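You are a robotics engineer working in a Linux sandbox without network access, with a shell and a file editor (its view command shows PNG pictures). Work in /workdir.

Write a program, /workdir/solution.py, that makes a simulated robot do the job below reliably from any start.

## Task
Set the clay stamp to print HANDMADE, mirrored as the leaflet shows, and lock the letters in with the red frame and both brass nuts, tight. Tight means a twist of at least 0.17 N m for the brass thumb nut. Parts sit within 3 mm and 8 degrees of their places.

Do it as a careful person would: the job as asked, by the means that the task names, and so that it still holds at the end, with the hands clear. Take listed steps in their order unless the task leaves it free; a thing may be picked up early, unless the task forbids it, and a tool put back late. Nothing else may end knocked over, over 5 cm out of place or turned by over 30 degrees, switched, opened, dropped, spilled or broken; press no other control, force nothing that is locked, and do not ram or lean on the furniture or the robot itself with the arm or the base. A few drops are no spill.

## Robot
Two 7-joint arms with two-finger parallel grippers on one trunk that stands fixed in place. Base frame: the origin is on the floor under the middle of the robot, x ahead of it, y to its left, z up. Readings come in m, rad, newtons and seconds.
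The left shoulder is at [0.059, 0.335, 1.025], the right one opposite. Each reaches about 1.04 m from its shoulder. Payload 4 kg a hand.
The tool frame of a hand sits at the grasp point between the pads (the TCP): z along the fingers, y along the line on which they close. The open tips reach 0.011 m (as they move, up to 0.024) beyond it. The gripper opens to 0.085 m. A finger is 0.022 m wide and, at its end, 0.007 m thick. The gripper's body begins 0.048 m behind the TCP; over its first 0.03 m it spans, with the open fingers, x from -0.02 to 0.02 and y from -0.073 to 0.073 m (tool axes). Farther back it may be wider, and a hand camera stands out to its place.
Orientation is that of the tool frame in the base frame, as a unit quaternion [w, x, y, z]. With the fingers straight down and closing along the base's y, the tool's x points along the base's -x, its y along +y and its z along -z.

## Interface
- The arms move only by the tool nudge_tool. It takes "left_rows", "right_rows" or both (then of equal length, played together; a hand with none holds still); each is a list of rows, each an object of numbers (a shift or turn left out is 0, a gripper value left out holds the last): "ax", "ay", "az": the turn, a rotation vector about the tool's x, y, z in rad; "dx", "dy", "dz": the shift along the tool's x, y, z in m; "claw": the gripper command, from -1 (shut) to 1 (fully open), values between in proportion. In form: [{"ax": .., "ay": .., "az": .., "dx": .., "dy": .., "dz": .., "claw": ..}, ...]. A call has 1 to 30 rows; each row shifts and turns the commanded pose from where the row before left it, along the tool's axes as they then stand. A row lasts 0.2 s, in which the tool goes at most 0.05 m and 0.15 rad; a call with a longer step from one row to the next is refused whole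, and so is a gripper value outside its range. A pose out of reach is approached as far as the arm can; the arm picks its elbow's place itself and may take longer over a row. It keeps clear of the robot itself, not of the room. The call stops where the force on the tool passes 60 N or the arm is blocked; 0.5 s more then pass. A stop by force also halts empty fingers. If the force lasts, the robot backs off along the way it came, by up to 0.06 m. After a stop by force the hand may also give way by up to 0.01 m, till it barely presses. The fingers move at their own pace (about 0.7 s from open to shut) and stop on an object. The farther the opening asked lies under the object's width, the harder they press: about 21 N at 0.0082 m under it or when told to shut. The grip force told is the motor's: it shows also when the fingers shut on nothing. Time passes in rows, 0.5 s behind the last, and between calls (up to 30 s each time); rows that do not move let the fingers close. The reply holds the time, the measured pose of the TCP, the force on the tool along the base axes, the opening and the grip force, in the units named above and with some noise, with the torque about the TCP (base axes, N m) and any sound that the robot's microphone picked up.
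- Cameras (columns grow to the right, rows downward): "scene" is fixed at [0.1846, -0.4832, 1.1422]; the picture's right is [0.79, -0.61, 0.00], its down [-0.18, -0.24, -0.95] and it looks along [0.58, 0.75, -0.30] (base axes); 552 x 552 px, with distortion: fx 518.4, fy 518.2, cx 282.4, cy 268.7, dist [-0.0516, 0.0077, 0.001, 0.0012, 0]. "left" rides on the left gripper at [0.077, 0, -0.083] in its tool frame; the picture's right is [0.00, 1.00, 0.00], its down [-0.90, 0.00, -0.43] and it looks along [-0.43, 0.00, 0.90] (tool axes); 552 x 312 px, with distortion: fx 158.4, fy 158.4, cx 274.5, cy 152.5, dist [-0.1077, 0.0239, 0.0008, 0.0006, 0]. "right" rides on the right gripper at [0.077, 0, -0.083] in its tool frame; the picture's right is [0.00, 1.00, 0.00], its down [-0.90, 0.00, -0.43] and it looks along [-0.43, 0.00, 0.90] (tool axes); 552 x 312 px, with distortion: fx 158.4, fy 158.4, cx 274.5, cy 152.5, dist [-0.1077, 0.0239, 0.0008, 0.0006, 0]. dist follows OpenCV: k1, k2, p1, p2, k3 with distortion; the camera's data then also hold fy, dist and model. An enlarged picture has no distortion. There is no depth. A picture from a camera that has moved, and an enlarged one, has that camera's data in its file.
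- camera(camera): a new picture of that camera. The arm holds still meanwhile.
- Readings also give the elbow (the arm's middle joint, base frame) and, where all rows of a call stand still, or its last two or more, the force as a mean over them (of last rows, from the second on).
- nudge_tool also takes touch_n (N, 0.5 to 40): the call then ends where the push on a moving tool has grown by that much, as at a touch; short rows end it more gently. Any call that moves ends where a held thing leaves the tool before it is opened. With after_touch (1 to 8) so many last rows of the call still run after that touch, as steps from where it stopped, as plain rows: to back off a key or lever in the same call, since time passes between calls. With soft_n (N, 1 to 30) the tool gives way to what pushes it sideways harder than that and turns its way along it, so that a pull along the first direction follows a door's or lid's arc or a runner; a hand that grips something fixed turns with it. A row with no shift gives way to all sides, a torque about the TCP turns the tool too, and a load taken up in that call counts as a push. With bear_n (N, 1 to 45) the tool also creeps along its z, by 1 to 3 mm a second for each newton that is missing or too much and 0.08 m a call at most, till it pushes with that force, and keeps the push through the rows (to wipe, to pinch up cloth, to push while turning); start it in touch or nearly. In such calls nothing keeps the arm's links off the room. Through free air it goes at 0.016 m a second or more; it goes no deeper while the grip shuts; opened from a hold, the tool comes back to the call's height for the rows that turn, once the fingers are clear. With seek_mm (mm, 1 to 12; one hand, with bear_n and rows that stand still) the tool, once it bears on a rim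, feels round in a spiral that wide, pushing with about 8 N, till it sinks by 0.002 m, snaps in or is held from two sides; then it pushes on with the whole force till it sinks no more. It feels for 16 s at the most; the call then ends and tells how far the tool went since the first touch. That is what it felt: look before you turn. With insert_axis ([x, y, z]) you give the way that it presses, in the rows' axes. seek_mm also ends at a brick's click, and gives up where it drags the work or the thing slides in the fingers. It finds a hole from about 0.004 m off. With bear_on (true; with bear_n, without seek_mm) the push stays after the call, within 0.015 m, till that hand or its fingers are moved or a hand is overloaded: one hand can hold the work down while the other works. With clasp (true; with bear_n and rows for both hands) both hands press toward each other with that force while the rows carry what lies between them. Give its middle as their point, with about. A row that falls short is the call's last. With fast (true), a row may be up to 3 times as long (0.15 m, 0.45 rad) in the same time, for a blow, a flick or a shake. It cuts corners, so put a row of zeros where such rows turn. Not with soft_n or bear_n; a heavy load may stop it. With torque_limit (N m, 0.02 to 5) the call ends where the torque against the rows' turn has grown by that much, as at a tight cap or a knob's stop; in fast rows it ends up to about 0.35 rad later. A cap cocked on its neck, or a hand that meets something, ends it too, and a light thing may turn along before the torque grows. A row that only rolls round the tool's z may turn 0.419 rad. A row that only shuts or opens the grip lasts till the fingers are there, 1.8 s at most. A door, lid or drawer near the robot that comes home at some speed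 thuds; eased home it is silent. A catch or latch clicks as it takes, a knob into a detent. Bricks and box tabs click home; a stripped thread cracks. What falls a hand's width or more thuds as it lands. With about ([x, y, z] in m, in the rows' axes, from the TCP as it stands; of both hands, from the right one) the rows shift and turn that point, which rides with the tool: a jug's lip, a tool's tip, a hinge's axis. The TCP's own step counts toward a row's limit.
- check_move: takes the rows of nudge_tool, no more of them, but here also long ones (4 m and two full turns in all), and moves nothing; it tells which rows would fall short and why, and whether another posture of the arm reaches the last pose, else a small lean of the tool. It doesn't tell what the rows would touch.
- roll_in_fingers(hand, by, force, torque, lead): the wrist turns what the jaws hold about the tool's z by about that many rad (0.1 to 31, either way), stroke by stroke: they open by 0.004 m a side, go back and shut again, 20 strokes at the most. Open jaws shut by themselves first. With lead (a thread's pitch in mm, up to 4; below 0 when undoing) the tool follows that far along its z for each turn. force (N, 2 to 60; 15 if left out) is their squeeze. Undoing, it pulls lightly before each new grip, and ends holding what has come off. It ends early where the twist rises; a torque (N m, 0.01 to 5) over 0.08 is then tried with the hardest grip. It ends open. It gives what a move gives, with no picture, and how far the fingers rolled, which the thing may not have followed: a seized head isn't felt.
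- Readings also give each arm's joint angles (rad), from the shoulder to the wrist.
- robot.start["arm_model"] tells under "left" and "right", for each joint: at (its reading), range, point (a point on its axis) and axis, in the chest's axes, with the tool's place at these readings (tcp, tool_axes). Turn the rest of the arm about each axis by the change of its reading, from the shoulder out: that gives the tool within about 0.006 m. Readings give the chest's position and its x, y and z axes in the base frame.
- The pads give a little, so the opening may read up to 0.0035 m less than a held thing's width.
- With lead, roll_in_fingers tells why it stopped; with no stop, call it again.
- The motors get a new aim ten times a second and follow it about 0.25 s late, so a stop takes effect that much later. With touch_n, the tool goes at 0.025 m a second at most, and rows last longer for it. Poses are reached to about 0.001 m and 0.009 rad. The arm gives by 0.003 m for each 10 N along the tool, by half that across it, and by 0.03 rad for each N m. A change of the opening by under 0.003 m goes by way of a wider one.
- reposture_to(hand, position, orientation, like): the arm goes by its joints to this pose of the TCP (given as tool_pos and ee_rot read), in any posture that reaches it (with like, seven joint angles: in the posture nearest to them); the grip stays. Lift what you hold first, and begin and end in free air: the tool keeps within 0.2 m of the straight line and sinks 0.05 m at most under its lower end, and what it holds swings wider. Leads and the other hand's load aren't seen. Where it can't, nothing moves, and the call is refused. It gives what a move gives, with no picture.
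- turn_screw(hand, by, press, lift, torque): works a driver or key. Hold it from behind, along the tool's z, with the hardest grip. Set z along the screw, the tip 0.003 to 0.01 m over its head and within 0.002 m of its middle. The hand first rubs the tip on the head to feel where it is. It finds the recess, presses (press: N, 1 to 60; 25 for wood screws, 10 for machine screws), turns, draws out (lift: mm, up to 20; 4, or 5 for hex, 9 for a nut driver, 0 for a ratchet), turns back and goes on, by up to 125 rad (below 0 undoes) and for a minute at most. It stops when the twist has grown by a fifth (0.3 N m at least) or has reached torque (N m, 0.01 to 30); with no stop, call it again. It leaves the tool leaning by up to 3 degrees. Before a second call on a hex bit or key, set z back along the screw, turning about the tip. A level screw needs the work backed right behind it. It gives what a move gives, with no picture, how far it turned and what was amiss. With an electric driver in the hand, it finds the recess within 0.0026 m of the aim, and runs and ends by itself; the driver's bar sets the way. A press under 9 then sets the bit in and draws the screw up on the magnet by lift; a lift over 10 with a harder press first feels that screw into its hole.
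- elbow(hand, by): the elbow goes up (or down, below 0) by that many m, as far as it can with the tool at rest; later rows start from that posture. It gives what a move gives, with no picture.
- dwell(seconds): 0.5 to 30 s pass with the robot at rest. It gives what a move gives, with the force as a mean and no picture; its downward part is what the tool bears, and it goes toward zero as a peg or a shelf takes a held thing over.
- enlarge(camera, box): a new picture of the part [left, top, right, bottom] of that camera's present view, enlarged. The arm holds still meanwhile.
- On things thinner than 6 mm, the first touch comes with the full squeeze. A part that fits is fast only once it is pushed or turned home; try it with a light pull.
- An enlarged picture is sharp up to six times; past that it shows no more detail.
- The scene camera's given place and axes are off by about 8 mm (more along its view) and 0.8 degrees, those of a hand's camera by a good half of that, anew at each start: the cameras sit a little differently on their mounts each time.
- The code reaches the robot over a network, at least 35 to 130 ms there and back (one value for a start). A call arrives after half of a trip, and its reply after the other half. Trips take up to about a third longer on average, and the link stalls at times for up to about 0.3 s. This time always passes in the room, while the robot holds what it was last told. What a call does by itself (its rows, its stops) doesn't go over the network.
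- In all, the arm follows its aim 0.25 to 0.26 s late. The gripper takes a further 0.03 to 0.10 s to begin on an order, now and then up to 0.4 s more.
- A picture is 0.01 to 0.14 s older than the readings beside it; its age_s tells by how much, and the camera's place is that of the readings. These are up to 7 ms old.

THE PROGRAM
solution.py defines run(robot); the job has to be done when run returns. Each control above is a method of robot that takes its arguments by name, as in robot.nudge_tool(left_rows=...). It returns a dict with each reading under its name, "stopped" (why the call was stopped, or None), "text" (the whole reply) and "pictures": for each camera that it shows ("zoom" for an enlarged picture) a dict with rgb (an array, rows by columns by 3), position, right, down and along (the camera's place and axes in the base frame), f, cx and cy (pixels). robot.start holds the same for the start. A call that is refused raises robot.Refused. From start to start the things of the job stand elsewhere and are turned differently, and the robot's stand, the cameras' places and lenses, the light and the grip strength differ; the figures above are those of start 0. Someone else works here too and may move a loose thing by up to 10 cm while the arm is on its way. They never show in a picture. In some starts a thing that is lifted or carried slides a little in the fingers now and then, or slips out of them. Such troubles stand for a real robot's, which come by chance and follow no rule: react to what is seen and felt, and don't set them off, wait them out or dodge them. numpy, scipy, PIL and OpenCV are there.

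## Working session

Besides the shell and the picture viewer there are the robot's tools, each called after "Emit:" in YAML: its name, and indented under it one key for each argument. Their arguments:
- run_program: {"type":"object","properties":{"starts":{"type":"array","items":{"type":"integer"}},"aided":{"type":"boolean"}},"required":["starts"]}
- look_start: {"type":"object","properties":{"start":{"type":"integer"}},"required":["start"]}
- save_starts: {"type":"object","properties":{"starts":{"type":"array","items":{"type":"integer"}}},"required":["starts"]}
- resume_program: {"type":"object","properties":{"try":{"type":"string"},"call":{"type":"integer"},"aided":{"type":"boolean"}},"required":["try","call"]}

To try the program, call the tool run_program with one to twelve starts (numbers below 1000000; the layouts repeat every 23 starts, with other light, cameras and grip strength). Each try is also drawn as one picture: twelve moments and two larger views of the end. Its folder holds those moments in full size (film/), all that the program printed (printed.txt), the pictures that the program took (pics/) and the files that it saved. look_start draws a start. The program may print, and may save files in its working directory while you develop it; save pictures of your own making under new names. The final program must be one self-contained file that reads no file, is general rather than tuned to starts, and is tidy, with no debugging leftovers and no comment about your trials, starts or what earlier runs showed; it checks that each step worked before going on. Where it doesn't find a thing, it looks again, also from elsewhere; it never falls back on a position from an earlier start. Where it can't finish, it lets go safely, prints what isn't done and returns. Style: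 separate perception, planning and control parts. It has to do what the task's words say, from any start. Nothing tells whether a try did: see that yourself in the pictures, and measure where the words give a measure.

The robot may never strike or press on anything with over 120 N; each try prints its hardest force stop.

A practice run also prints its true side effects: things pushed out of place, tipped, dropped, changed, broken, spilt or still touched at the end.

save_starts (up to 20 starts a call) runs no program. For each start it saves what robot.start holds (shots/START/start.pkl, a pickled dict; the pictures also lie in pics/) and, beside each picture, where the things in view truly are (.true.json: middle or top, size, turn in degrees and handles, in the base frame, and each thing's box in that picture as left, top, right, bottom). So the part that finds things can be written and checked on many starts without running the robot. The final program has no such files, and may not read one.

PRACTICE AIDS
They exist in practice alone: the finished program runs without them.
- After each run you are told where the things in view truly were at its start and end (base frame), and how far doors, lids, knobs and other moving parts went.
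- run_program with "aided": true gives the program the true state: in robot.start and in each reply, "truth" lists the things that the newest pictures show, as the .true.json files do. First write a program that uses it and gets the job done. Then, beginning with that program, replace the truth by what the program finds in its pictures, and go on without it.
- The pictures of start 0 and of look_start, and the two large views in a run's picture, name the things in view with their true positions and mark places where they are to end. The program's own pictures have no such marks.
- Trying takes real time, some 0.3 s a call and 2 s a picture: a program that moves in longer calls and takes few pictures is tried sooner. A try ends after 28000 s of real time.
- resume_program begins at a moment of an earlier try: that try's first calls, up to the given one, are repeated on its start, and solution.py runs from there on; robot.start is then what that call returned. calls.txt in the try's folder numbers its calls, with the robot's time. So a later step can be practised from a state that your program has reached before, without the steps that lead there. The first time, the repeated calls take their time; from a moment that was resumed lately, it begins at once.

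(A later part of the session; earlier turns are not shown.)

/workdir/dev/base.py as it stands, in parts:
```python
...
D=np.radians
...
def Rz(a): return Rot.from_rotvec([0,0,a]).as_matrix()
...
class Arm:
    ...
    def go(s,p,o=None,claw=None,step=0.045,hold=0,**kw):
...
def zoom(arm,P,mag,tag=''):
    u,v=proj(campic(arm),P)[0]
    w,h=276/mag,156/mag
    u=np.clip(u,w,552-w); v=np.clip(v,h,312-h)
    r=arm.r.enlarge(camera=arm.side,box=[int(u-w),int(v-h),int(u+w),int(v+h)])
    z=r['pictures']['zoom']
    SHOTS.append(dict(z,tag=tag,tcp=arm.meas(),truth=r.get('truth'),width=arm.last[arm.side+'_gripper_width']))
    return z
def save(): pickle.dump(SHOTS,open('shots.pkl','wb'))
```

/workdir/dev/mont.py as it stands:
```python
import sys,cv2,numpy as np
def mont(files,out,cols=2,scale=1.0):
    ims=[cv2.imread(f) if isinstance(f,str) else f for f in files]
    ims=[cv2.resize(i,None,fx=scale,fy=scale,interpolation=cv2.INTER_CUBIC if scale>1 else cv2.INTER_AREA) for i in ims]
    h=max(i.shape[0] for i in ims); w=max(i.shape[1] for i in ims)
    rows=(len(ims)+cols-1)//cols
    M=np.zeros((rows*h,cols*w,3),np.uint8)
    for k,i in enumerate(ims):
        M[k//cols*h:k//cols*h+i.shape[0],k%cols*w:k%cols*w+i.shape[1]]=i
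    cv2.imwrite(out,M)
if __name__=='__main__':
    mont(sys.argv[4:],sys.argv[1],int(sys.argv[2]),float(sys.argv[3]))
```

View /tmp/m.png

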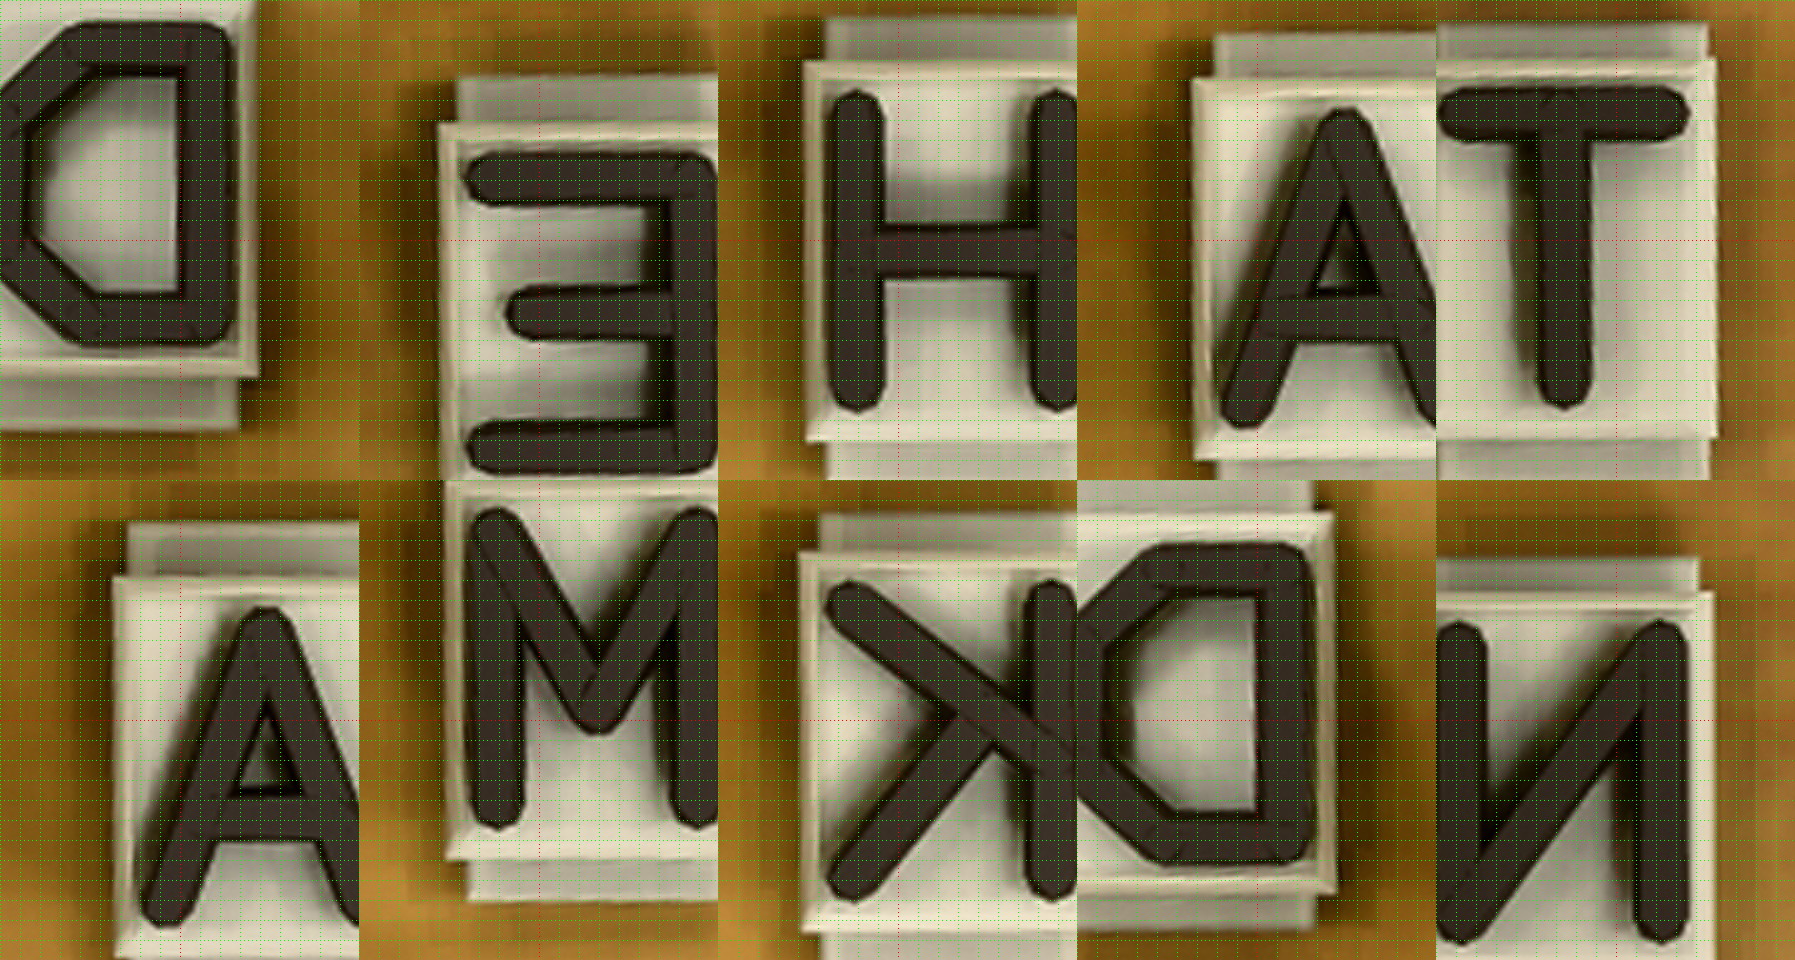

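```bash
cd /workdir; cat > dev/calib1.py <<'EOF'
import pickle,sys,cv2,numpy as np
sys.path.insert(0,'dev')
from base import *
from mont import mont
from scipy.optimize import least_squares
from scipy import ndimage as ndi
S=pickle.load(open('runs/005_start0/shots.pkl','rb'))
FONT={'H':[[(0,0),(0,1)],[(1,0),(1,1)],[(0,.5),(1,.5)]],
'A':[[(0,0),(.5,1),(1,0)],[(.2,.33),(.8,.33)]],
'E':[[(1,1),(0,1),(0,0),(1,0)],[(0,.5),(.8,.5)]],
'D':[[(0,0),(0,1),(.6,1),(1,.75),(1,.25),(.6,0),(0,0)]],
'T':[[(0,1),(1,1)],[(.5,1),(.5,0)]],
'M':[[(0,0),(0,1),(.5,.35),(1,1),(1,0)]],
'K':[[(0,0),(0,1)],[(0,.4),(1,1)],[(.3,.58),(1,0)]],
'N':[[(0,0),(0,1),(1,0),(1,1)]]}
def outline(L,W=.0105,H=.014,r=.0014):
    segs=[(np.array(a,float),np.array(b,float)) for s in FONT[L] for a,b in zip(s,s[1:])]
    sc=np.array([-W,H]); segs=[((a-.5)*sc,(b-.5)*sc) for a,b in segs]
    C=[];N=[]
    for a,b in segs:
        t=(b-a)/np.linalg.norm(b-a); n=np.array([t[1],-t[0]])
        for s in np.linspace(0,1,int(np.linalg.norm(b-a)/.001)+1):
            for sg in (1,-1): C.append(a+s*(b-a)); N.append(sg*n)
        C+= [a,b]; N+=[-t,t]
    C=np.array(C);N=np.array(N)
    Q=C+N*(r+.0012)
    d=np.min([np.linalg.norm(Q-a-np.clip((Q-a)@(b-a)/((b-a)@(b-a)),0,1)[:,None]*(b-a),axis=1) for a,b in segs],0)
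    k=d>r+.0011
    return C[k]/[W,H],N[k]
def cam(pic,m):
    R=np.c_[pic['right'],pic['down'],pic['along']]
    R=Rot.from_matrix(R).as_matrix()
    return pic['position']+R@m[:3], R@Rot.from_rotvec(m[3:6]).as_matrix()
def pj(pic,m,P):
    c,R=cam(pic,m); q=(P-c)@R
    return q[:,:2]/q[:,2:]*pic['f']*(1+m[8])+[pic['cx']+m[6],pic['cy']+m[7]]
def search(g,uv,n,rng):
    s=np.arange(-rng,rng+.01,.25)
    q=uv[:,None]+s[None,:,None]*n[:,None]
    v=ndi.map_coordinates(g,[q[...,1],q[...,0]],order=1,mode='nearest')
    d=ndi.gaussian_filter1d(v,2.5,axis=1,order=1)
    k=np.clip(d.argmax(1),1,len(s)-2); i=np.arange(len(k))
    a,b,c=d[i,k-1],d[i,k],d[i,k+1]
    off=s[k]+.25*np.clip(.5*(a-c)/np.minimum(a-2*b+c,-1e-9),-1,1)
    return off,b
if __name__=='__main__':
  T=[t for t in S[0]['truth'] if 'letter' in t['name']]
  O=[outline(t['name'][7].upper()) for t in T]
  for s in S: s['g']=s['rgb'][...,:2].astype(np.float32).mean(2)
  x=np.r_[np.zeros(9),0.776,.0105,.014,.0014,.002,np.ravel([[t['centre'][0],t['centre'][1],D(t['yaw'])] for t in T])]
  def pts(x,j,side):
    C,N=O[j]; b=x[14+3*j:17+3*j]; R=Rz(b[2])
    P=np.c_[C*x[10:12]+N*x[12],x[9]-side*x[13]]@R.T+[b[0],b[1],0]
    return P,np.c_[N,0*N[:,0]]@R.T
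  for it in range(6):
    obs=[]
    for i,s in enumerate(S):
      if s['tag'] not in('tray','blk','blkside','over'): continue
      c,_=cam(s,x)
      for j in range(10):
        P,N=pts(x,j,np.zeros(len(O[j][0])))
        side=(((c-P)*N).sum(1)>0)*1.
        P,N=pts(x,j,side); uv=pj(s,x,P)
        if uv.min()<8 or uv[:,0].max()>544 or uv[:,1].max()>307: continue
        n=pj(s,x,P+N*1e-4)-uv; k=np.linalg.norm(n,axis=1).mean()*10; n/=np.linalg.norm(n,axis=1)[:,None]
        if k<1.2: continue
        if it==0:
          best=None
          a=uv+n*k*.6;b=uv-n*k*.7
          for du in np.arange(-6,6.1,.4)*k:
            for dv in np.arange(-6,6.1,.4)*k:
              sc=(ndi.map_coordinates(s['g'],[a[:,1]+dv,a[:,0]+du],order=1,mode='nearest')-2*ndi.map_coordinates(s['g'],[b[:,1]+dv,b[:,0]+du],order=1,mode='nearest')).mean()
              if best is None or sc>best[0]: best=(sc,du,dv)
          uv=uv+best[1:]
        off,w=search(s['g'],uv,n,max(1.5,k*.6))
        if np.median(w)<3: continue
        ok=w>.4*np.median(w)
        obs.append((i,j,side,ok,(uv+off[:,None]*n)[ok],n[ok],k))
    def res(x,sep=False):
      r=[((pj(S[i],x,pts(x,j,side)[0][ok])-q)*n).sum(1) for i,j,side,ok,q,n,k in obs]
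      return r if sep else np.concatenate(r+[[x[8]*float(sys.argv[1])]])
    r=least_squares(res,x,loss='cauchy',f_scale=.4,x_scale='jac',max_nfev=15); x=r.x
    print(it,len(obs),np.median(np.abs(r.fun)),(x[:6]*1e3).round(2),x[6:9].round(4),(x[9:14]*1e3).round(2))
  for j,t in enumerate(T): print(t['name'],((x[14+3*j:16+3*j]-t['centre'][:2])*1e3).round(2),round(np.degrees(x[16+3*j])-t['yaw'],1))
  for o,r in zip(obs,res(x,True)):
    d=np.linalg.lstsq(o[5],np.clip(r,-1.5,1.5),rcond=None)[0]/o[6]
    if o[0]>4 and o[0]<30 or o[1]==0: print(o[0],T[o[1]]['name'][7],d.round(2),np.std(r).round(2),end=' | ')
  np.save('dev/m0.npy',x)
EOF
time python3 dev/calib1.py 1e6; time python3 dev/calib1.py 0 | head -6
```

```text
0 49 2.3941953038356085 [0. 0. 0. 0. 0. 0.] [0. 0. 0.] [776.   10.5  14.    1.4   2. ]
1 19 0.597799776626371 [ 0.   -0.   -0.    0.01  0.01  0.  ] [-0.0017  0.0022 -0.    ] [776.   10.5  14.    1.4   2. ]
2 19 0.15436334328512358 [ 0.16 -0.22 -0.28  0.78  0.64 -0.3 ] [-0.1998  0.3071 -0.    ] [775.77  10.36  13.73   1.35   2.1 ]
3 32 0.14172897639437237 [ -0.17  -0.8   -1.44   0.89   2.37 -12.4 ] [0.0744 0.7366 0.    ] [774.12  10.36  13.79   1.37   1.98]
4 34 0.1958466906966802 [  0.17  -0.8   -1.29   3.15   0.92 -13.13] [0.1226 0.6054 0.    ] [773.38  10.36  13.8    1.35   2.19]
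5 34 0.22070065490400773 [  0.51  -0.85  -1.01   4.34  -0.37 -11.38] [0.1783 0.3187 0.    ] [772.89  10.34  13.84   1.37   2.11]
letter h block [-0.24 -0.48] 0.8
letter a block [-1.35 -0.39] 0.9
letter n block [  4062484.42 -12852159.01] 864920.1
letter d block [-4810501.05  -694107.83] -39139.9
letter m block [-0.28  0.66] 0.7
letter a block [ 6390570.34 -3303991.42] 256394.2
letter d block [-1.37  0.47] 1.1
letter e block [-0.14 -0.34] 0.9
letter k block [-0.29  0.27] 0.9
letter t block [-2.43 -0.13] 0.9
2 h [-0.25 -0.49] 0.44 | 3 h [ 0.11 -0.07] 0.2 | 4 h [0.19 0.08] 0.18 | 6 e [   97.83 -1208.92] 0.47 | 11 m [ 0.03 -0.07] 0.69 | 15 k [-0.05  0.05] 0.47 | 33 h [-0.04  0.28] 0.36 | 0 49 2.3941953038356085 [0. 0. 0. 0. 0. 0.] [0. 0. 0.] [776.   10.5  14.    1.4   2. ]
1 19 0.5981221714428596 [ 0.   -0.   -0.    0.01  0.01  0.  ] [-0.0017  0.0022 -0.    ] [776.   10.5  14.    1.4   2. ]
2 19 0.15294263967691737 [ 0.16 -0.23 -0.22  0.83  0.62 -0.44] [-0.1996  0.3243 -0.0012] [775.8   10.36  13.73   1.35   2.13]
3 32 0.1410482047655643 [ -0.15  -0.65  -2.74   2.14   2.23 -12.32] [0.0721 0.6408 0.0073] [774.18  10.35  13.79   1.37   1.98]
4 35 0.1981226332841847 [ 0.78 -0.57 -3.74  6.06 -1.55 -9.01] [0.1767 0.2332 0.0141] [773.23  10.38  13.8    1.36   2.16]
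5 35 0.2270518445594027 [ 1.09 -0.46 -4.36  8.14 -2.69 -7.42] [ 0.2557 -0.0492  0.0193] [772.74  10.38  13.88   1.38   2.2 ]
real	0m8.814s
user	0m12.152s
sys	0m0.159s

real	0m9.271s
user	0m12.977s
sys	0m0.095s
```

```bash
cd /workdir; python3 - <<'EOF'
s=open('dev/calib1.py').read()
s=s.replace("if __name__=='__main__':","""def irls(res,x,scales,damp=1e2):
    x=x.copy()
    for sc in scales:
        r=res(x); J=np.array([(res(x+e*1e-6)-r)/1e-6 for e in np.eye(len(x))]).T
        w=1/(1+(r/sc)**2)
        x-=np.linalg.solve(J.T@(J*w[:,None])+np.diag(np.ones(len(x))*damp),J.T@(w*r))
    return x,res(x)
if __name__=='__main__':""")
s=s.replace("r=least_squares(res,x,loss='cauchy',f_scale=.4,x_scale='jac',max_nfev=15); x=r.x","x,fun=irls(res,x,[30,10,3,1,.5] if it==0 else [2,1,.4,.4],1e-1)").replace("r.fun","fun").replace("[[x[8]*float(sys.argv[1])]]","[np.ones(1000)*x[8]*float(sys.argv[1])]").replace("np.abs(fun)","np.abs(fun[:-1000])")
s=s.replace("sc=(ndi.map_coordinates(s['g'],[a[:,1]+dv,a[:,0]+du],order=1,mode='nearest')-2*","sc=(ndi.map_coordinates(s['g'],[a[:,1]+dv,a[:,0]+du],order=1,mode='nearest')-3*")
open('dev/calib1.py','w').write(s)
EOF
python3 dev/calib1.py 0 | head -6; time python3 dev/calib1.py 1e3
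```

```text
0 49 0.38563223174330785 [ 1.67 -0.94 -2.77 11.69 -2.53 -1.41] [ 0.7113 -1.2308  0.013 ] [771.24  10.54  14.     1.46   1.94]
1 53 0.3436136690213362 [ 1.68 -1.18 -3.47  9.6  -3.06 -0.45] [ 0.5587 -1.1797  0.0122] [772.11  10.48  13.94   1.46   1.62]
2 53 0.3410826778932774 [ 1.68 -1.36 -3.16  8.18 -3.1  -0.16] [ 0.542  -1.0913  0.0092] [772.3   10.48  13.93   1.47   1.52]
3 53 0.3393661623243419 [ 1.66 -1.45 -2.82  7.53 -2.97 -0.15] [ 0.5454 -1.0527  0.0069] [772.42  10.48  13.92   1.47   1.6 ]
4 53 0.3367701100345475 [ 1.63 -1.57 -2.44  6.69 -2.77 -0.07] [ 0.5466 -1.0129  0.0043] [772.56  10.48  13.91   1.46   1.67]
5 52 0.3340888190719521 [ 1.52 -2.05 -1.51  3.46 -2.06 -0.03] [ 0.5744 -0.8746 -0.0027] [773.    10.49  13.88   1.46   1.76]
0 49 0.3926408568246711 [ 1.45 -0.91 -0.2  12.04 -0.9  -1.47] [ 0.8161 -1.2408  0.    ] [770.79  10.53  13.98   1.46   1.92]
1 53 0.34128665764691546 [ 1.46 -1.14 -1.08 10.02 -1.44 -0.51] [ 0.6552 -1.1775  0.    ] [771.71  10.48  13.92   1.46   1.65]
2 53 0.34567533798244354 [ 1.51 -1.37 -1.4   8.26 -1.86 -0.2 ] [ 0.6093 -1.0921  0.    ] [772.11  10.48  13.91   1.47   1.62]
3 53 0.3432190100496735 [ 1.55 -1.55 -1.6   6.92 -2.18 -0.06] [ 0.5789 -1.0268  0.    ] [772.44  10.48  13.9    1.46   1.71]
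4 52 0.33393986935753317 [ 1.57 -2.05 -2.03  3.48 -2.41 -0.01] [ 0.5541 -0.877  -0.    ] [773.07  10.5   13.88   1.46   1.76]
5 52 0.33902837983905654 [ 1.56 -2.21 -2.14  2.38 -2.38 -0.11] [ 0.5669 -0.8464 -0.    ] [773.27  10.51  13.87   1.47   1.8 ]
letter h block [-0.43 -0.02] 0.3
letter a block [-0.93 -0.  ] -0.1
letter n block [-1.49  0.37] 0.5
letter d block [-1.2  -0.88] 0.3
letter m block [-0.93 -0.03] 0.3
letter a block [-0.76 -0.28] 0.2
letter d block [-0.5   0.69] 0.5
letter e block [-0.73  0.24] 0.2
letter k block [-0.15  0.15] 0.5
letter t block [-1.28  0.32] 0.5
2 h [-0.33 -0.49] 0.5 | 3 h [0.1  0.03] 0.17 | 4 h [0.23 0.17] 0.28 | 5 d [-0.06  0.08] 0.85 | 6 e [ 0.02 -0.03] 0.29 | 7 h [-0.   -0.02] 0.48 | 8 a [-0.03  0.04] 0.4 | 9 t [0.03 0.04] 1.15 | 10 a [-0.02 -0.09] 1.44 | 11 m [0.01 0.03] 0.54 | 12 k [ 0.09 -0.23] 1.78 | 13 d [ 0.05 -0.16] 1.08 | 14 n [-0.02 -0.02] 0.41 | 15 k [-0.13  0.26] 1.73 | 16 a [0.01 0.09] 0.49 | 20 k [-0.08  0.01] 0.83 | 33 h [-0.04  0.19] 0.28 | 
real	0m8.794s
user	0m11.183s
sys	0m0.117s
```

```bash
cd /workdir; cat >> dev/calib1.py <<'EOF'
  ims=[]
  for i in (2,3,4,33,34): print(i,[(T[o[1]]['name'][7],(np.linalg.lstsq(o[5],np.clip(r,-1.5,1.5),rcond=None)[0]).round(1).tolist()) for o,r in zip(obs,res(x,True)) if o[0]==i])
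  for i,j,side,ok,q,n,k in obs:
    if i<5 or i>20: continue
    uv=pj(S[i],x,pts(x,j,side)[0]); c=uv.mean(0).astype(int)
    im=cv2.resize(S[i]['rgb'][c[1]-65:c[1]+65,c[0]-75:c[0]+75,::-1],None,fx=3,fy=3,interpolation=cv2.INTER_CUBIC)
    for p in (uv-c+[75,65]+.5)*3-.5: cv2.circle(im,tuple(p.round().astype(int)),1,(0,255,0),-1)
    ims.append(im)
  mont(ims[:12],'/tmp/m.png',4,1)
EOF
python3 dev/calib1.py 1e3 | tail -5
```

```text
2 h [-0.33 -0.49] 0.5 | 3 h [0.1  0.03] 0.17 | 4 h [0.23 0.17] 0.28 | 5 d [-0.06  0.08] 0.85 | 6 e [ 0.02 -0.03] 0.29 | 7 h [-0.   -0.02] 0.48 | 8 a [-0.03  0.04] 0.4 | 9 t [0.03 0.04] 1.15 | 10 a [-0.02 -0.09] 1.44 | 11 m [0.01 0.03] 0.54 | 12 k [ 0.09 -0.23] 1.78 | 13 d [ 0.05 -0.16] 1.08 | 14 n [-0.02 -0.02] 0.41 | 15 k [-0.13  0.26] 1.73 | 16 a [0.01 0.09] 0.49 | 20 k [-0.08  0.01] 0.83 | 33 h [-0.04  0.19] 0.28 | 2 [('h', [-0.4, -0.7]), ('a', [-0.2, -0.8]), ('n', [0.0, -0.3]), ('m', [-0.3, -0.7]), ('a', [-0.1, -0.4]), ('d', [-0.7, -0.7]), ('e', [-0.4, -0.8]), ('k', [-0.4, -0.6]), ('t', [0.1, -0.6])]
3 [('h', [0.1, 0.0]), ('a', [0.3, -0.3]), ('d', [1.0, -0.0]), ('m', [0.5, 0.1]), ('a', [0.4, 0.5]), ('d', [0.0, -0.1]), ('e', [0.0, -0.1]), ('k', [0.2, 0.1]), ('t', [0.5, -0.2])]
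4 [('h', [0.3, 0.2]), ('a', [0.2, -0.0]), ('d', [0.8, -0.3]), ('m', [0.2, -0.1]), ('a', [0.6, 0.3]), ('d', [-0.2, 0.4]), ('e', [0.1, 0.3]), ('k', [0.1, 0.1])]
33 [('h', [-0.1, 0.3]), ('a', [-0.0, 0.4]), ('n', [-0.4, 0.4]), ('m', [-0.2, 0.2]), ('d', [0.4, -0.4]), ('e', [0.2, -0.6]), ('k', [-0.0, 0.4]), ('t', [0.0, 0.5])]
34 [('a', [-0.2, 0.2]), ('n', [-0.8, 0.7]), ('d', [-0.7, -0.2]), ('k', [-0.4, 0.1]), ('t', [-0.3, 0.1])]
```

View /tmp/m.png

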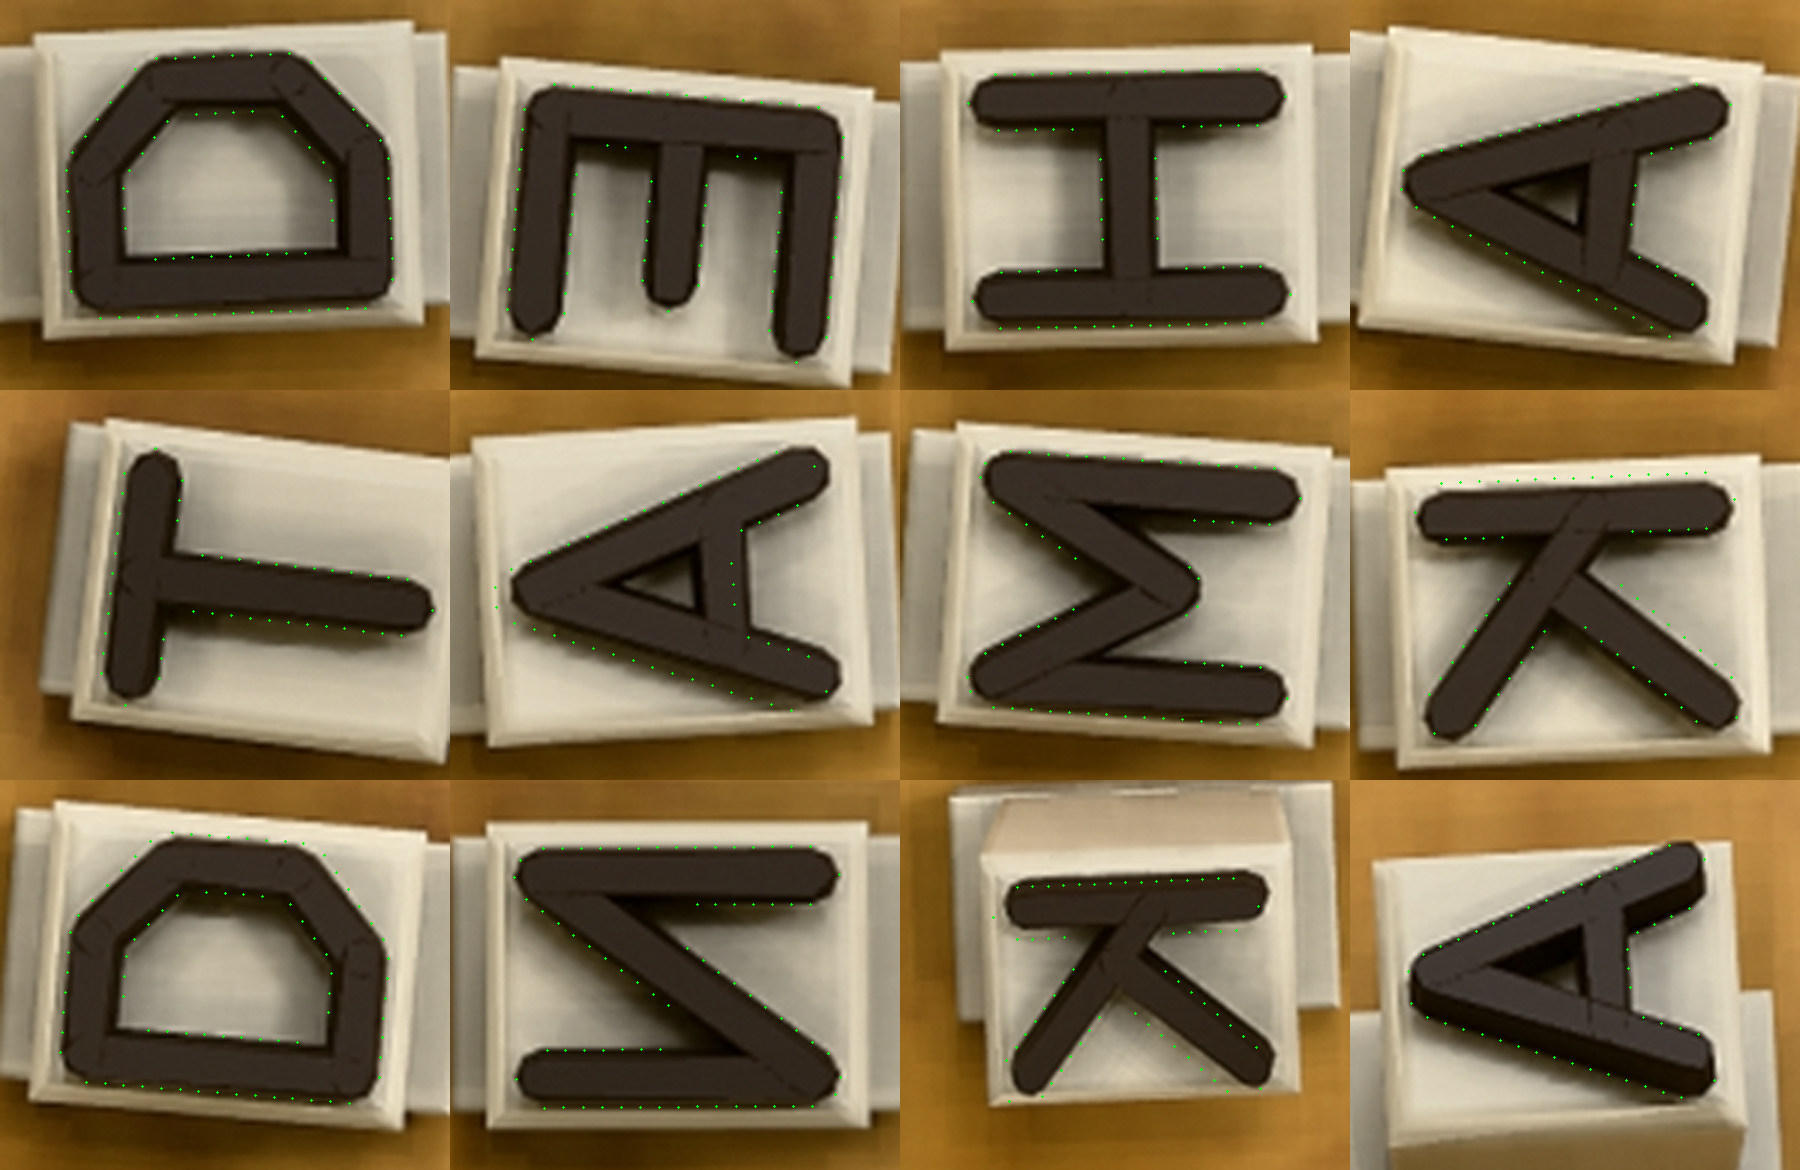

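```bash
cd /workdir; cat > dev/calib2.py <<'EOF'
from calib1 import *
T=[t for t in S[0]['truth'] if 'letter' in t['name']]
O=[outline(t['name'][7].upper()) for t in T]
for s in S: s['g']=np.log(s['rgb'][...,:2].astype(np.float32).mean(2)+30)*100
x=np.load('dev/m0.npy')
def pts(x,j,side):
    C,N=O[j]; b=x[14+3*j:17+3*j]; R=Rz(b[2])
    P=np.c_[C*x[10:12]+N*x[12],x[9]-side*x[13]]@R.T+[b[0],b[1],0]
    return P,np.c_[N,0*N[:,0]]@R.T
for it in range(3):
    obs=[]
    for i,s in enumerate(S):
      if s['tag'] not in('tray','blk','blkside','over'): continue
      c,_=cam(s,x)
      for j in range(10):
        P,N=pts(x,j,np.zeros(len(O[j][0])))
        side=(((c-P)*N).sum(1)>0)*1.
        P,N=pts(x,j,side); uv=pj(s,x,P)
        if uv.min()<8 or uv[:,0].max()>544 or uv[:,1].max()>307: continue
        n=pj(s,x,P+N*1e-4)-uv; k=np.linalg.norm(n,axis=1).mean()*10; n/=np.linalg.norm(n,axis=1)[:,None]
        if k<1.2: continue
        for rng in (1.3,1.3,1,.6,.5):
            off,w=search(s['g'],uv,n,max(1.5,k*rng))
            w=np.clip(w,0,None); d=uv-uv.mean(0)
            A=np.c_[n,(n*d).sum(1),n[:,1]*d[:,0]-n[:,0]*d[:,1]]
            q=uv+off[:,None]*n
            a=np.linalg.lstsq(A*w[:,None],off*w,rcond=None)[0]
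            uv=uv+a[:2]+a[2]*d+a[3]*d[:,::-1]*[-1,1]
        if np.percentile(w,25)<2.5: continue
        ok=w>.4*np.median(w)
        obs.append((i,j,side,ok,q[ok],n[ok],k))
    def res(x,sep=False):
      r=[((pj(S[i],x,pts(x,j,side)[0][ok])-q)*n).sum(1) for i,j,side,ok,q,n,k in obs]
      return r if sep else np.concatenate([a/np.hypot(1,o[6]*.25) for a,o in zip(r,obs)]+[np.ones(1000)*x[8]*float(sys.argv[1])])
    x,fun=irls(res,x,[10,5,3,2,1,1],1e-1)
    print(it,len(obs),np.median(np.abs(fun[:-1000])),(x[:6]*1e3).round(2),x[6:9].round(4),(x[9:14]*1e3).round(2))
for j,t in enumerate(T): print(t['name'],((x[14+3*j:16+3*j]-t['centre'][:2])*1e3).round(2),round(np.degrees(x[16+3*j])-t['yaw'],1))
for i in sorted(set(o[0] for o in obs)): print(i,S[i]['age_s'],[(T[o[1]]['name'][7],(np.linalg.lstsq(o[5],r,rcond=None)[0]/o[6]).round(2).tolist()) for o,r in zip(obs,res(x,True)) if o[0]==i])
np.save('dev/m1.npy',x)
EOF
python3 dev/calib2.py 0 | head -3; python3 dev/calib2.py 1e3
```

```text
0 52 0.31894114229646403 [ 1.83 -1.11 -4.57  9.87 -4.31 -0.73] [ 0.4837 -1.1571  0.0183] [772.38  10.47  13.96   1.38   1.9 ]
1 52 0.3214982877795026 [ 1.83 -1.12 -4.6   9.81 -4.31 -0.72] [ 0.4815 -1.1553  0.0184] [772.39  10.47  13.97   1.38   1.9 ]
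2 52 0.3206357435208389 [ 1.83 -1.12 -4.6   9.81 -4.31 -0.72] [ 0.4812 -1.1553  0.0184] [772.39  10.47  13.97   1.38   1.9 ]
0 52 0.3278702719654675 [ 1.53 -1.1  -0.96 10.22 -2.11 -0.81] [ 0.6381 -1.1811  0.    ] [771.77  10.46  13.94   1.38   1.92]
1 52 0.3278975749522844 [ 1.52 -1.11 -0.97 10.15 -2.07 -0.79] [ 0.6376 -1.1801  0.    ] [771.79  10.46  13.94   1.37   1.92]
2 52 0.3279413496544802 [ 1.52 -1.11 -0.97 10.16 -2.07 -0.79] [ 0.6376 -1.1802  0.    ] [771.79  10.46  13.94   1.37   1.92]
letter h block [-0.44 -0.03] 0.3
letter a block [-1.01 -0.  ] 0.4
letter n block [-1.42  0.55] 0.6
letter d block [-1.12 -0.64] 0.3
letter m block [-0.89 -0.01] 0.5
letter a block [-0.78 -0.63] 0.4
letter d block [-0.57  0.6 ] 0.2
letter e block [-0.78  0.11] 0.3
letter k block [-0.23  0.14] 0.3
letter t block [-1.37  0.35] 0.4
2 0.095 [('h', [-0.3, -0.67]), ('a', [-0.26, -0.83]), ('n', [0.1, -0.4]), ('m', [-0.34, -0.68]), ('a', [0.07, -0.35]), ('d', [-0.62, -0.77]), ('e', [-0.34, -0.85]), ('k', [-0.29, -0.55])]
3 0.09 [('h', [0.16, 0.01]), ('a', [0.24, -0.14]), ('d', [0.51, 0.19]), ('m', [0.32, 0.04]), ('a', [0.47, 0.46]), ('d', [0.13, -0.16]), ('e', [0.02, -0.13]), ('k', [0.32, 0.05]), ('t', [0.19, 0.29])]
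4 0.093 [('h', [0.26, 0.07]), ('a', [0.25, 0.07]), ('d', [0.59, 0.25]), ('m', [0.26, -0.08]), ('a', [0.81, 0.23]), ('d', [-0.18, 0.24]), ('e', [0.03, 0.17]), ('k', [0.23, -0.06])]
5 0.096 [('d', [-0.14, 0.34])]
6 0.099 [('e', [0.08, -0.12])]
7 0.089 [('h', [0.01, -0.04])]
8 0.068 [('a', [0.02, 0.06])]
9 0.071 [('t', [-0.01, 0.07])]
10 0.097 [('a', [-0.76, -0.05])]
11 0.073 [('m', [-0.01, 0.04])]
12 0.066 [('k', [0.24, -0.39])]
13 0.083 [('d', [0.13, -0.29])]
14 0.086 [('n', [-0.08, 0.14])]
15 0.079 [('k', [-0.39, 0.55])]
16 0.068 [('a', [0.17, 0.07])]
17 0.092 [('d', [-0.04, -0.6])]
20 0.095 [('k', [-0.26, -0.03])]
33 0.08 [('h', [-0.02, 0.14]), ('a', [0.0, 0.35]), ('n', [-0.39, 0.51]), ('m', [-0.08, 0.26]), ('d', [0.24, -0.21]), ('e', [0.04, -0.39]), ('k', [-0.09, 0.27]), ('t', [0.18, 0.67])]
34 0.073 [('a', [-0.06, 0.06]), ('n', [-0.4, 0.51]), ('d', [-0.48, -0.11]), ('k', [-0.39, -0.0]), ('t', [0.09, -0.03])]
```

```bash
cd /workdir; cat dev/base.py > solution.py; cat >> solution.py <<'EOF'

def run(robot):
    L=Arm(robot,'left'); R=Arm(robot,'right'); L.verbose=False
    R.go([0.33,-0.25,1.05])
    K=np.array([0.625,0.114,0.776])
    L.go([0.60,0.12,0.95],[-90,25.5])
    P=np.array([0.625,0.149,0.81])
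    L.go(P)
    for i in range(4): zoom(L,K,6,'settle')
    L.go(P,hold=4)
    zoom(L,K,6,'settled')
    for d in ([0.02,0,0],[-0.02,0,0],[0,0.01,0],[0,-0.01,0]): zoom(L,K+d,6,'box')
    for m in (4,3,2,1.3,1): zoom(L,K,m,'mag')
    for d in ([0.03,0,0],[-0.03,0,0],[0,0.03,0],[0,-0.03,0],[0,0,0.03],[0,0,-0.01]):
        L.go(P+d); L.go(P,hold=3); zoom(L,K,6,'back')
    for d in ([0.03,0,0],[-0.03,0,0],[0,0.03,0],[0,-0.03,0],[0,0,0.05],[0,0.1,0],[0.1,0,0],[-0.1,0,0]):
        L.go(P+d,hold=3); zoom(L,K,6,'shift')
    for o in ([-135,25.5],[-90,10],[-90,40],[-45,25.5],[0,25.5],[45,25.5],[90,25.5]):
        L.go(K+[0,0,0.04]-Rz(D(o[0]))@[0.02,0,0],o,hold=3); zoom(L,K,6,'turn')
    save()
EOF
```

```text
(no output)
```

Emit:
run_program:
  starts: [0]
  aided: true

```text
start 0: the program ran to its end; ended at 57 s after 66 calls; force stops 0; side effects: none; picture: runs/006_start0/film.png
truly, at the start (base frame, m): type holder middle [0.742, 0.081, 0.755], turned -82.0 degrees; letter h block middle [0.565, 0.116, 0.76], turned -89.0 degrees; letter a block middle [0.567, 0.166, 0.76], turned -96.0 degrees; letter n block middle [0.629, 0.214, 0.76], turned -90.0 degrees; letter d block middle [0.562, 0.016, 0.76], turned 92.0 degrees; letter m block middle [0.624, 0.064, 0.76], turned -94.0 degrees; letter a block middle [0.622, 0.014, 0.76], turned -87.0 degrees; letter d block middle [0.627, 0.164, 0.76], turned 85.0 degrees; letter e block middle [0.564, 0.066, 0.76], turned -95.0 degrees; clamp frame middle [0.854, 0.153, 0.756], turned -85.0 degrees; brass thumb nut middle [0.681, 0.294, 0.746], turned -80.0 degrees; brass thumb nut middle [0.734, -0.086, 0.746], turned -65.0 degrees; letter t block middle [0.569, 0.216, 0.76], turned -97.0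 degrees; brush carton middle [0.64, -0.218, 0.749], turned -2.0 degrees; letter k block middle [0.625, 0.114, 0.76], turned -88.0 degrees; type tray middle [0.595, 0.115, 0.745], turned -92.0 degrees
truly, at the end (base frame, m): type holder middle [0.742, 0.081, 0.755], turned -82.0 degrees; letter h block middle [0.565, 0.116, 0.76], turned -89.0 degrees; letter a block middle [0.567, 0.166, 0.76], turned -96.0 degrees; letter n block middle [0.629, 0.214, 0.76], turned -90.0 degrees; letter d block middle [0.562, 0.016, 0.76], turned 92.0 degrees; letter m block middle [0.624, 0.064, 0.76], turned -94.0 degrees; letter a block middle [0.622, 0.014, 0.76], turned -87.0 degrees; letter d block middle [0.627, 0.164, 0.76], turned 85.0 degrees; letter e block middle [0.564, 0.066, 0.76], turned -95.0 degrees; clamp frame middle [0.854, 0.153, 0.756], turned -85.0 degrees; brass thumb nut middle [0.681, 0.294, 0.746], turned -80.0 degrees; brass thumb nut middle [0.734, -0.086, 0.746], turned -65.0 degrees; letter k block middle [0.625, 0.114, 0.76], turned -88.0 degrees; type tray middle [0.595, 0.115, 0.745], turned -92.0 degrees; letter t block middle [0.569, 0.216, 0.76], turned -97.0 degrees; frame rest middle [0.854, 0.153, 0.747], turned -85.0 degrees
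truly, parts that move: brown mailer left front ear turns from 90 (shut) to 0 (open) degrees: -0 at the start, -0 to -0 on the way, -0 at the end
r go [ 0.33 -0.25  1.05] [-180.    0.    0.] e [-0.6  0.2 -2.1] r [ 4. -4. -0.] t 1.6 F [0.1, -0.8, -0.4] T [0.07, 0.01, 0.0] w 0.0853 0.1 q [-0.26 -0.04 -0.51  1.89 -0.02  1.28  2.9 ] [("right joints allow a turn about the tool's z of", [5.934, -0.175])]
```

```bash
cd /workdir; cat > dev/calib3.py <<'EOF'
from calib1 import *
S=pickle.load(open('runs/006_start0/shots.pkl','rb'))
for s in S: s['g']=np.log(s['rgb'][...,:2].astype(np.float32).mean(2)+30)*100
C,N=outline('K')
def pts(b,side):
    R=Rz(b[3])
    return np.c_[C*[.0105,.014]+N*.0014,-side*.002]@R.T+b[:3],np.c_[N,0*N[:,0]]@R.T
m=np.r_[np.zeros(6),0,0,0]; b=np.array([0.625,0.114,0.776,D(-87.7)])
obs=[]
for i,s in enumerate(S):
    c,_=cam(s,m); P,Nn=pts(b,np.zeros(len(C))); side=(((c-P)*Nn).sum(1)>0)*1.
    P,Nn=pts(b,side); uv0=uv=pj(s,m,P)
    n=pj(s,m,P+Nn*1e-4)-uv; k=np.linalg.norm(n,axis=1).mean()*10; n/=np.linalg.norm(n,axis=1)[:,None]
    best=None;a=uv+n*k*.6;bb=uv-n*k*.7
    for du in np.arange(-6,6.1,.4)*k:
        for dv in np.arange(-6,6.1,.4)*k:
            sc=(ndi.map_coordinates(s['g'],[a[:,1]+dv,a[:,0]+du],order=1,mode='nearest')-2*ndi.map_coordinates(s['g'],[bb[:,1]+dv,bb[:,0]+du],order=1,mode='nearest')).mean()
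            if best is None or sc>best[0]: best=(sc,du,dv)
    uv=uv+best[1:]
    for rng in (1.3,1.3,1,.6,.5):
        off,w=search(s['g'],uv,n,max(1.5,k*rng))
        w=np.clip(w,0,None); d=uv-uv.mean(0)
        A=np.c_[n,(n*d).sum(1),n[:,1]*d[:,0]-n[:,0]*d[:,1]]
        q=uv+off[:,None]*n
        a=np.linalg.lstsq(A*w[:,None],off*w,rcond=None)[0]
        uv=uv+a[:2]+a[2]*d+a[3]*d[:,::-1]*[-1,1]
    obs.append((s,side,q,n,k))
    print(i,s['tag'],s['position'],s['f'],s['cx'],s['cy'],'px',(uv.mean(0)-uv0.mean(0)).round(2),'mm',((uv.mean(0)-uv0.mean(0))/k).round(2),'scale',(uv.std(0)/uv0.std(0)).round(3))
def res(x,sep=False):
    r=[((pj(s,x,pts(x[9:],side)[0])-q)*n).sum(1)/np.hypot(1,k*.25) for s,side,q,n,k in obs]
    return r if sep else np.concatenate(r+[np.ones(1000)*x[8]*1e3])
x,fun=irls(res,np.r_[m,b],[10,5,3,2,1,1],1e-1)
print((x[:6]*1e3).round(2),x[6:9].round(3),(x[9:12]*1e3).round(2))
print([(np.linalg.lstsq(o[3],r,rcond=None)[0]*np.hypot(1,o[4]*.25)/o[4]).round(2).tolist() for o,r in zip(obs,res(x,True))])
EOF
python3 dev/calib3.py
```

```text
0 settle [0.6243 0.1142 0.9177] 939.7 278.9 160.2 px [-4.16 15.26] mm [-0.63  2.31] scale [0.958 0.958]
1 settle [0.6243 0.1142 0.9176] 939.7 278.9 160.2 px [-4.16 15.87] mm [-0.63  2.4 ] scale [0.958 0.958]
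2 settle [0.6242 0.1141 0.9178] 939.7 278.9 160.2 px [-4.12 15.49] mm [-0.62  2.35] scale [0.959 0.959]
3 settle [0.6242 0.1141 0.9178] 939.7 278.9 160.2 px [-4.21 15.79] mm [-0.64  2.39] scale [0.959 0.959]
4 settled [0.6242 0.1141 0.918 ] 939.7 278.9 160.2 px [-4.16 16.05] mm [-0.63  2.43] scale [0.958 0.958]
5 box [0.6242 0.1141 0.918 ] 932.3 419.1 160.2 px [-4.29 16.33] mm [-0.66  2.5 ] scale [0.961 0.961]
6 box [0.6242 0.1141 0.918 ] 933.8 145.0 160.6 px [-3.84 16.23] mm [-0.59  2.48] scale [0.96 0.96]
7 box [0.6242 0.1141 0.918 ] 936.7 278.9 93.9 px [-3.98 16.3 ] mm [-0.61  2.48] scale [0.961 0.961]
8 box [0.6242 0.1141 0.918 ] 935.3 279.4 226.8 px [-3.66 15.96] mm [-0.56  2.43] scale [0.96 0.96]
9 mag [0.6242 0.1141 0.918 ] 616.3 278.2 159.5 px [-2.7 10.5] mm [-0.62  2.43] scale [0.959 0.959]
10 mag [0.6242 0.1141 0.918 ] 452.7 278.0 159.1 px [-2.19  7.69] mm [-0.69  2.42] scale [0.955 0.955]
11 mag [0.6242 0.1141 0.918 ] 286.0 277.7 158.6 px [-1.68  4.88] mm [-0.84  2.43] scale [0.954 0.955]
12 mag [0.6242 0.1141 0.918 ] 180.8 278.0 158.4 px [-1.1   3.03] mm [-0.87  2.39] scale [0.934 0.934]
13 mag [0.6242 0.1141 0.918 ] 144.7 275.6 153.6 px [-1.1   2.31] mm [-1.08  2.27] scale [0.902 0.902]
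14 back [0.6226 0.1151 0.9172] 938.2 297.7 166.3 px [-5.21 15.43] mm [-0.79  2.33] scale [0.958 0.958]
15 back [0.6262 0.1162 0.9191] 938.2 267.2 172.5 px [-3.98 15.28] mm [-0.61  2.34] scale [0.96 0.96]
16 back [0.6284 0.1157 0.9195] 938.2 255.0 172.5 px [-6.22 16.49] mm [-0.96  2.53] scale [0.959 0.959]
17 back [0.626  0.1161 0.919 ] 938.2 267.2 172.5 px [-4.53 16.82] mm [-0.69  2.58] scale [0.961 0.961]
18 back [0.6249 0.1141 0.9203] 939.7 278.9 160.2 px [-4.47 15.65] mm [-0.69  2.41] scale [0.96 0.96]
19 back [0.6242 0.1148 0.9184] 938.2 279.4 166.3 px [-3.99 15.59] mm [-0.61  2.38] scale [0.96 0.96]
20 shift [0.6566 0.1135 0.9162] 925.1 61.0 160.6 px [-11.27  15.48] mm [-1.72  2.36] scale [0.961 0.96 ]
21 shift [0.5963 0.1159 0.9163] 925.1 472.7 172.6 px [-0.73 16.72] mm [-0.11  2.55] scale [0.957 0.957]
22 shift [0.6258 0.1464 0.9146] 925.1 272.9 375.5 px [-4.82 23.1 ] mm [-0.73  3.48] scale [0.958 0.957]
23 shift [0.6247 0.0876 0.917 ] 930.9 278.9 -14.0 px [-4.64  9.8 ] mm [-0.71  1.5 ] scale [0.955 0.955]
24 shift [0.6244 0.1169 0.9655] 938.2 279.4 178.6 px [-4.13 11.34] mm [-0.84  2.3 ] scale [0.966 0.966]
25 shift [0.6237 0.2142 0.9158] 806.3 284.9 747.5 px [-2.7  27.24] mm [-0.47  4.75] scale [0.973 0.973]
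26 shift [0.7221 0.1157 0.9177] 827.0 -304.2 166.8 px [-18.13  13.9 ] mm [-3.12  2.39] scale [0.973 0.972]
27 shift [0.5252 0.1157 0.9195] 820.1 859.6 172.4 px [ 7.65 13.88] mm [1.35 2.45] scale [0.973 0.973]
28 turn [0.6167 0.1049 0.9247] 936.7 278.9 82.1 px [-4.17 15.24] mm [-0.67  2.44] scale [0.963 0.963]
29 turn [0.6248 0.073  0.9106] 938.2 279.4 130.5 px [-6.14 12.91] mm [-0.95  1.99] scale [0.959 0.959]
30 turn [0.6253 0.1279 0.9276] 932.3 279.4 4.0 px [-4.64 14.27] mm [-0.75  2.31] scale [0.962 0.962]
31 turn [0.635  0.1044 0.9239] 935.3 279.4 70.1 px [-4.55 11.13] mm [-0.72  1.77] scale [0.965 0.965]
32 turn [0.6385 0.114  0.9226] 935.3 279.4 70.1 px [-0.74 10.16] mm [-0.12  1.6 ] scale [0.962 0.962]
33 turn [0.636  0.1235 0.9247] 935.3 285.4 70.1 px [-1.13 10.08] mm [-0.18  1.61] scale [0.959 0.958]
34 turn [0.6266 0.1281 0.9244] 935.3 285.4 70.1 px [-0.05 11.8 ] mm [-0.01  1.88] scale [0.963 0.963]
[-0.24 -3.07 -1.91 -4.46  3.47  0.11] [-0.271  0.038  0.   ] [625.43 114.1  774.23]
[[-0.06, 0.11], [-0.05, 0.01], [-0.05, 0.07], [-0.04, 0.03], [-0.06, -0.02], [-0.02, -0.08], [-0.09, -0.05], [-0.07, -0.06], [-0.13, -0.01], [-0.1, 0.0], [-0.06, 0.0], [0.03, -0.01], [0.02, -0.01], [0.08, 0.04], [0.16, 0.11], [-0.12, 0.13], [0.17, -0.08], [-0.02, -0.11], [-0.02, -0.0], [-0.08, 0.06], [0.22, 0.06], [0.11, -0.08], [0.01, -0.24], [0.02, 0.23], [-0.03, -0.01], [-0.15, 0.05], [-0.23, 0.1], [0.18, 0.06], [0.11, -0.09], [0.26, -0.08], [0.01, -0.08], [0.06, -0.03], [-0.27, 0.0], [0.09, 0.04], [0.1, 0.03]]
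```

```bash
cd /workdir; cat >> dev/calib3.py <<'EOF'
def res2(x):
    r=[]
    for s,side,q,n,k in obs:
        P=np.c_[C*x[13:15]+N*x[15],-side*x[16]]@Rz(x[12]).T+x[9:12]
        r.append(((pj(s,x,P)-q)*n).sum(1)/np.hypot(1,k*.25))
    return np.concatenate(r+[np.ones(1000)*x[8]*1e3])
x,fun=irls(res2,np.r_[x,.0105,.014,.0014,.002],[3,2,1,1,.5,.5],1e-1)
print((x[:6]*1e3).round(2),x[6:9].round(3),(x[9:]*1e3).round(2),np.median(abs(fun[:-1000])))
np.save('dev/m2.npy',x)
EOF
python3 dev/calib3.py | tail -1; cat > dev/look2.py <<'EOF'
from calib1 import *
m=np.load('dev/m2.npy')
def rect(pic,c,yaw,half,res,grid=True):
    n=int(2*half[0]/res),int(2*half[1]/res)
    u,v=np.meshgrid((np.arange(n[0])+.5)*res-half[0],half[1]-(np.arange(n[1])+.5)*res)
    P=np.c_[u.ravel(),v.ravel(),0*u.ravel()]@Rz(yaw).T+c
    q=pj(pic,m,P).astype(np.float32)
    im=cv2.remap(pic['rgb'],q[:,0].reshape(u.shape),q[:,1].reshape(u.shape),cv2.INTER_CUBIC)[...,::-1].copy()
    if grid:
      for k in range(-200,200):
        i=int(round((k*.001+half[0])/res)); j=int(round((k*.001+half[1])/res)); col=(0,0,255) if k%10==0 else (0,160,0); l=14 if k%5==0 else 7
        if 0<=i<im.shape[1]: im[im.shape[0]//2-l:im.shape[0]//2,i]=col
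        if 0<=j<im.shape[0]: im[j,im.shape[1]//2:im.shape[1]//2+l]=col
    return im
if __name__=='__main__':
  H=np.array([0.742,0.081,0.753]); y=D(-82); F=np.array([0.854,0.153,0.759]); fy=D(-85)
  ims=[rect(S[23],H,y,(.04,.028),1e-4),rect(S[24],H+Rz(y)@[.1,0,0],y,(.04,.028),1e-4),rect(S[25],H+Rz(y)@[-.1,0,0],y,(.04,.028),1e-4),rect(S[19],H,y,(.04,.028),1e-4),
   rect(S[28],F+Rz(fy)@[.1,0,0],fy,(.04,.028),1e-4),rect(S[29],F+Rz(fy)@[-.1,0,0],fy,(.04,.028),1e-4)]
  mont(ims,'/tmp/m.png',2,1)
EOF
python3 dev/look2.py
```

```text
  1.37100e+01  1.40000e+00  2.32000e+00] 0.2594492626543312
```

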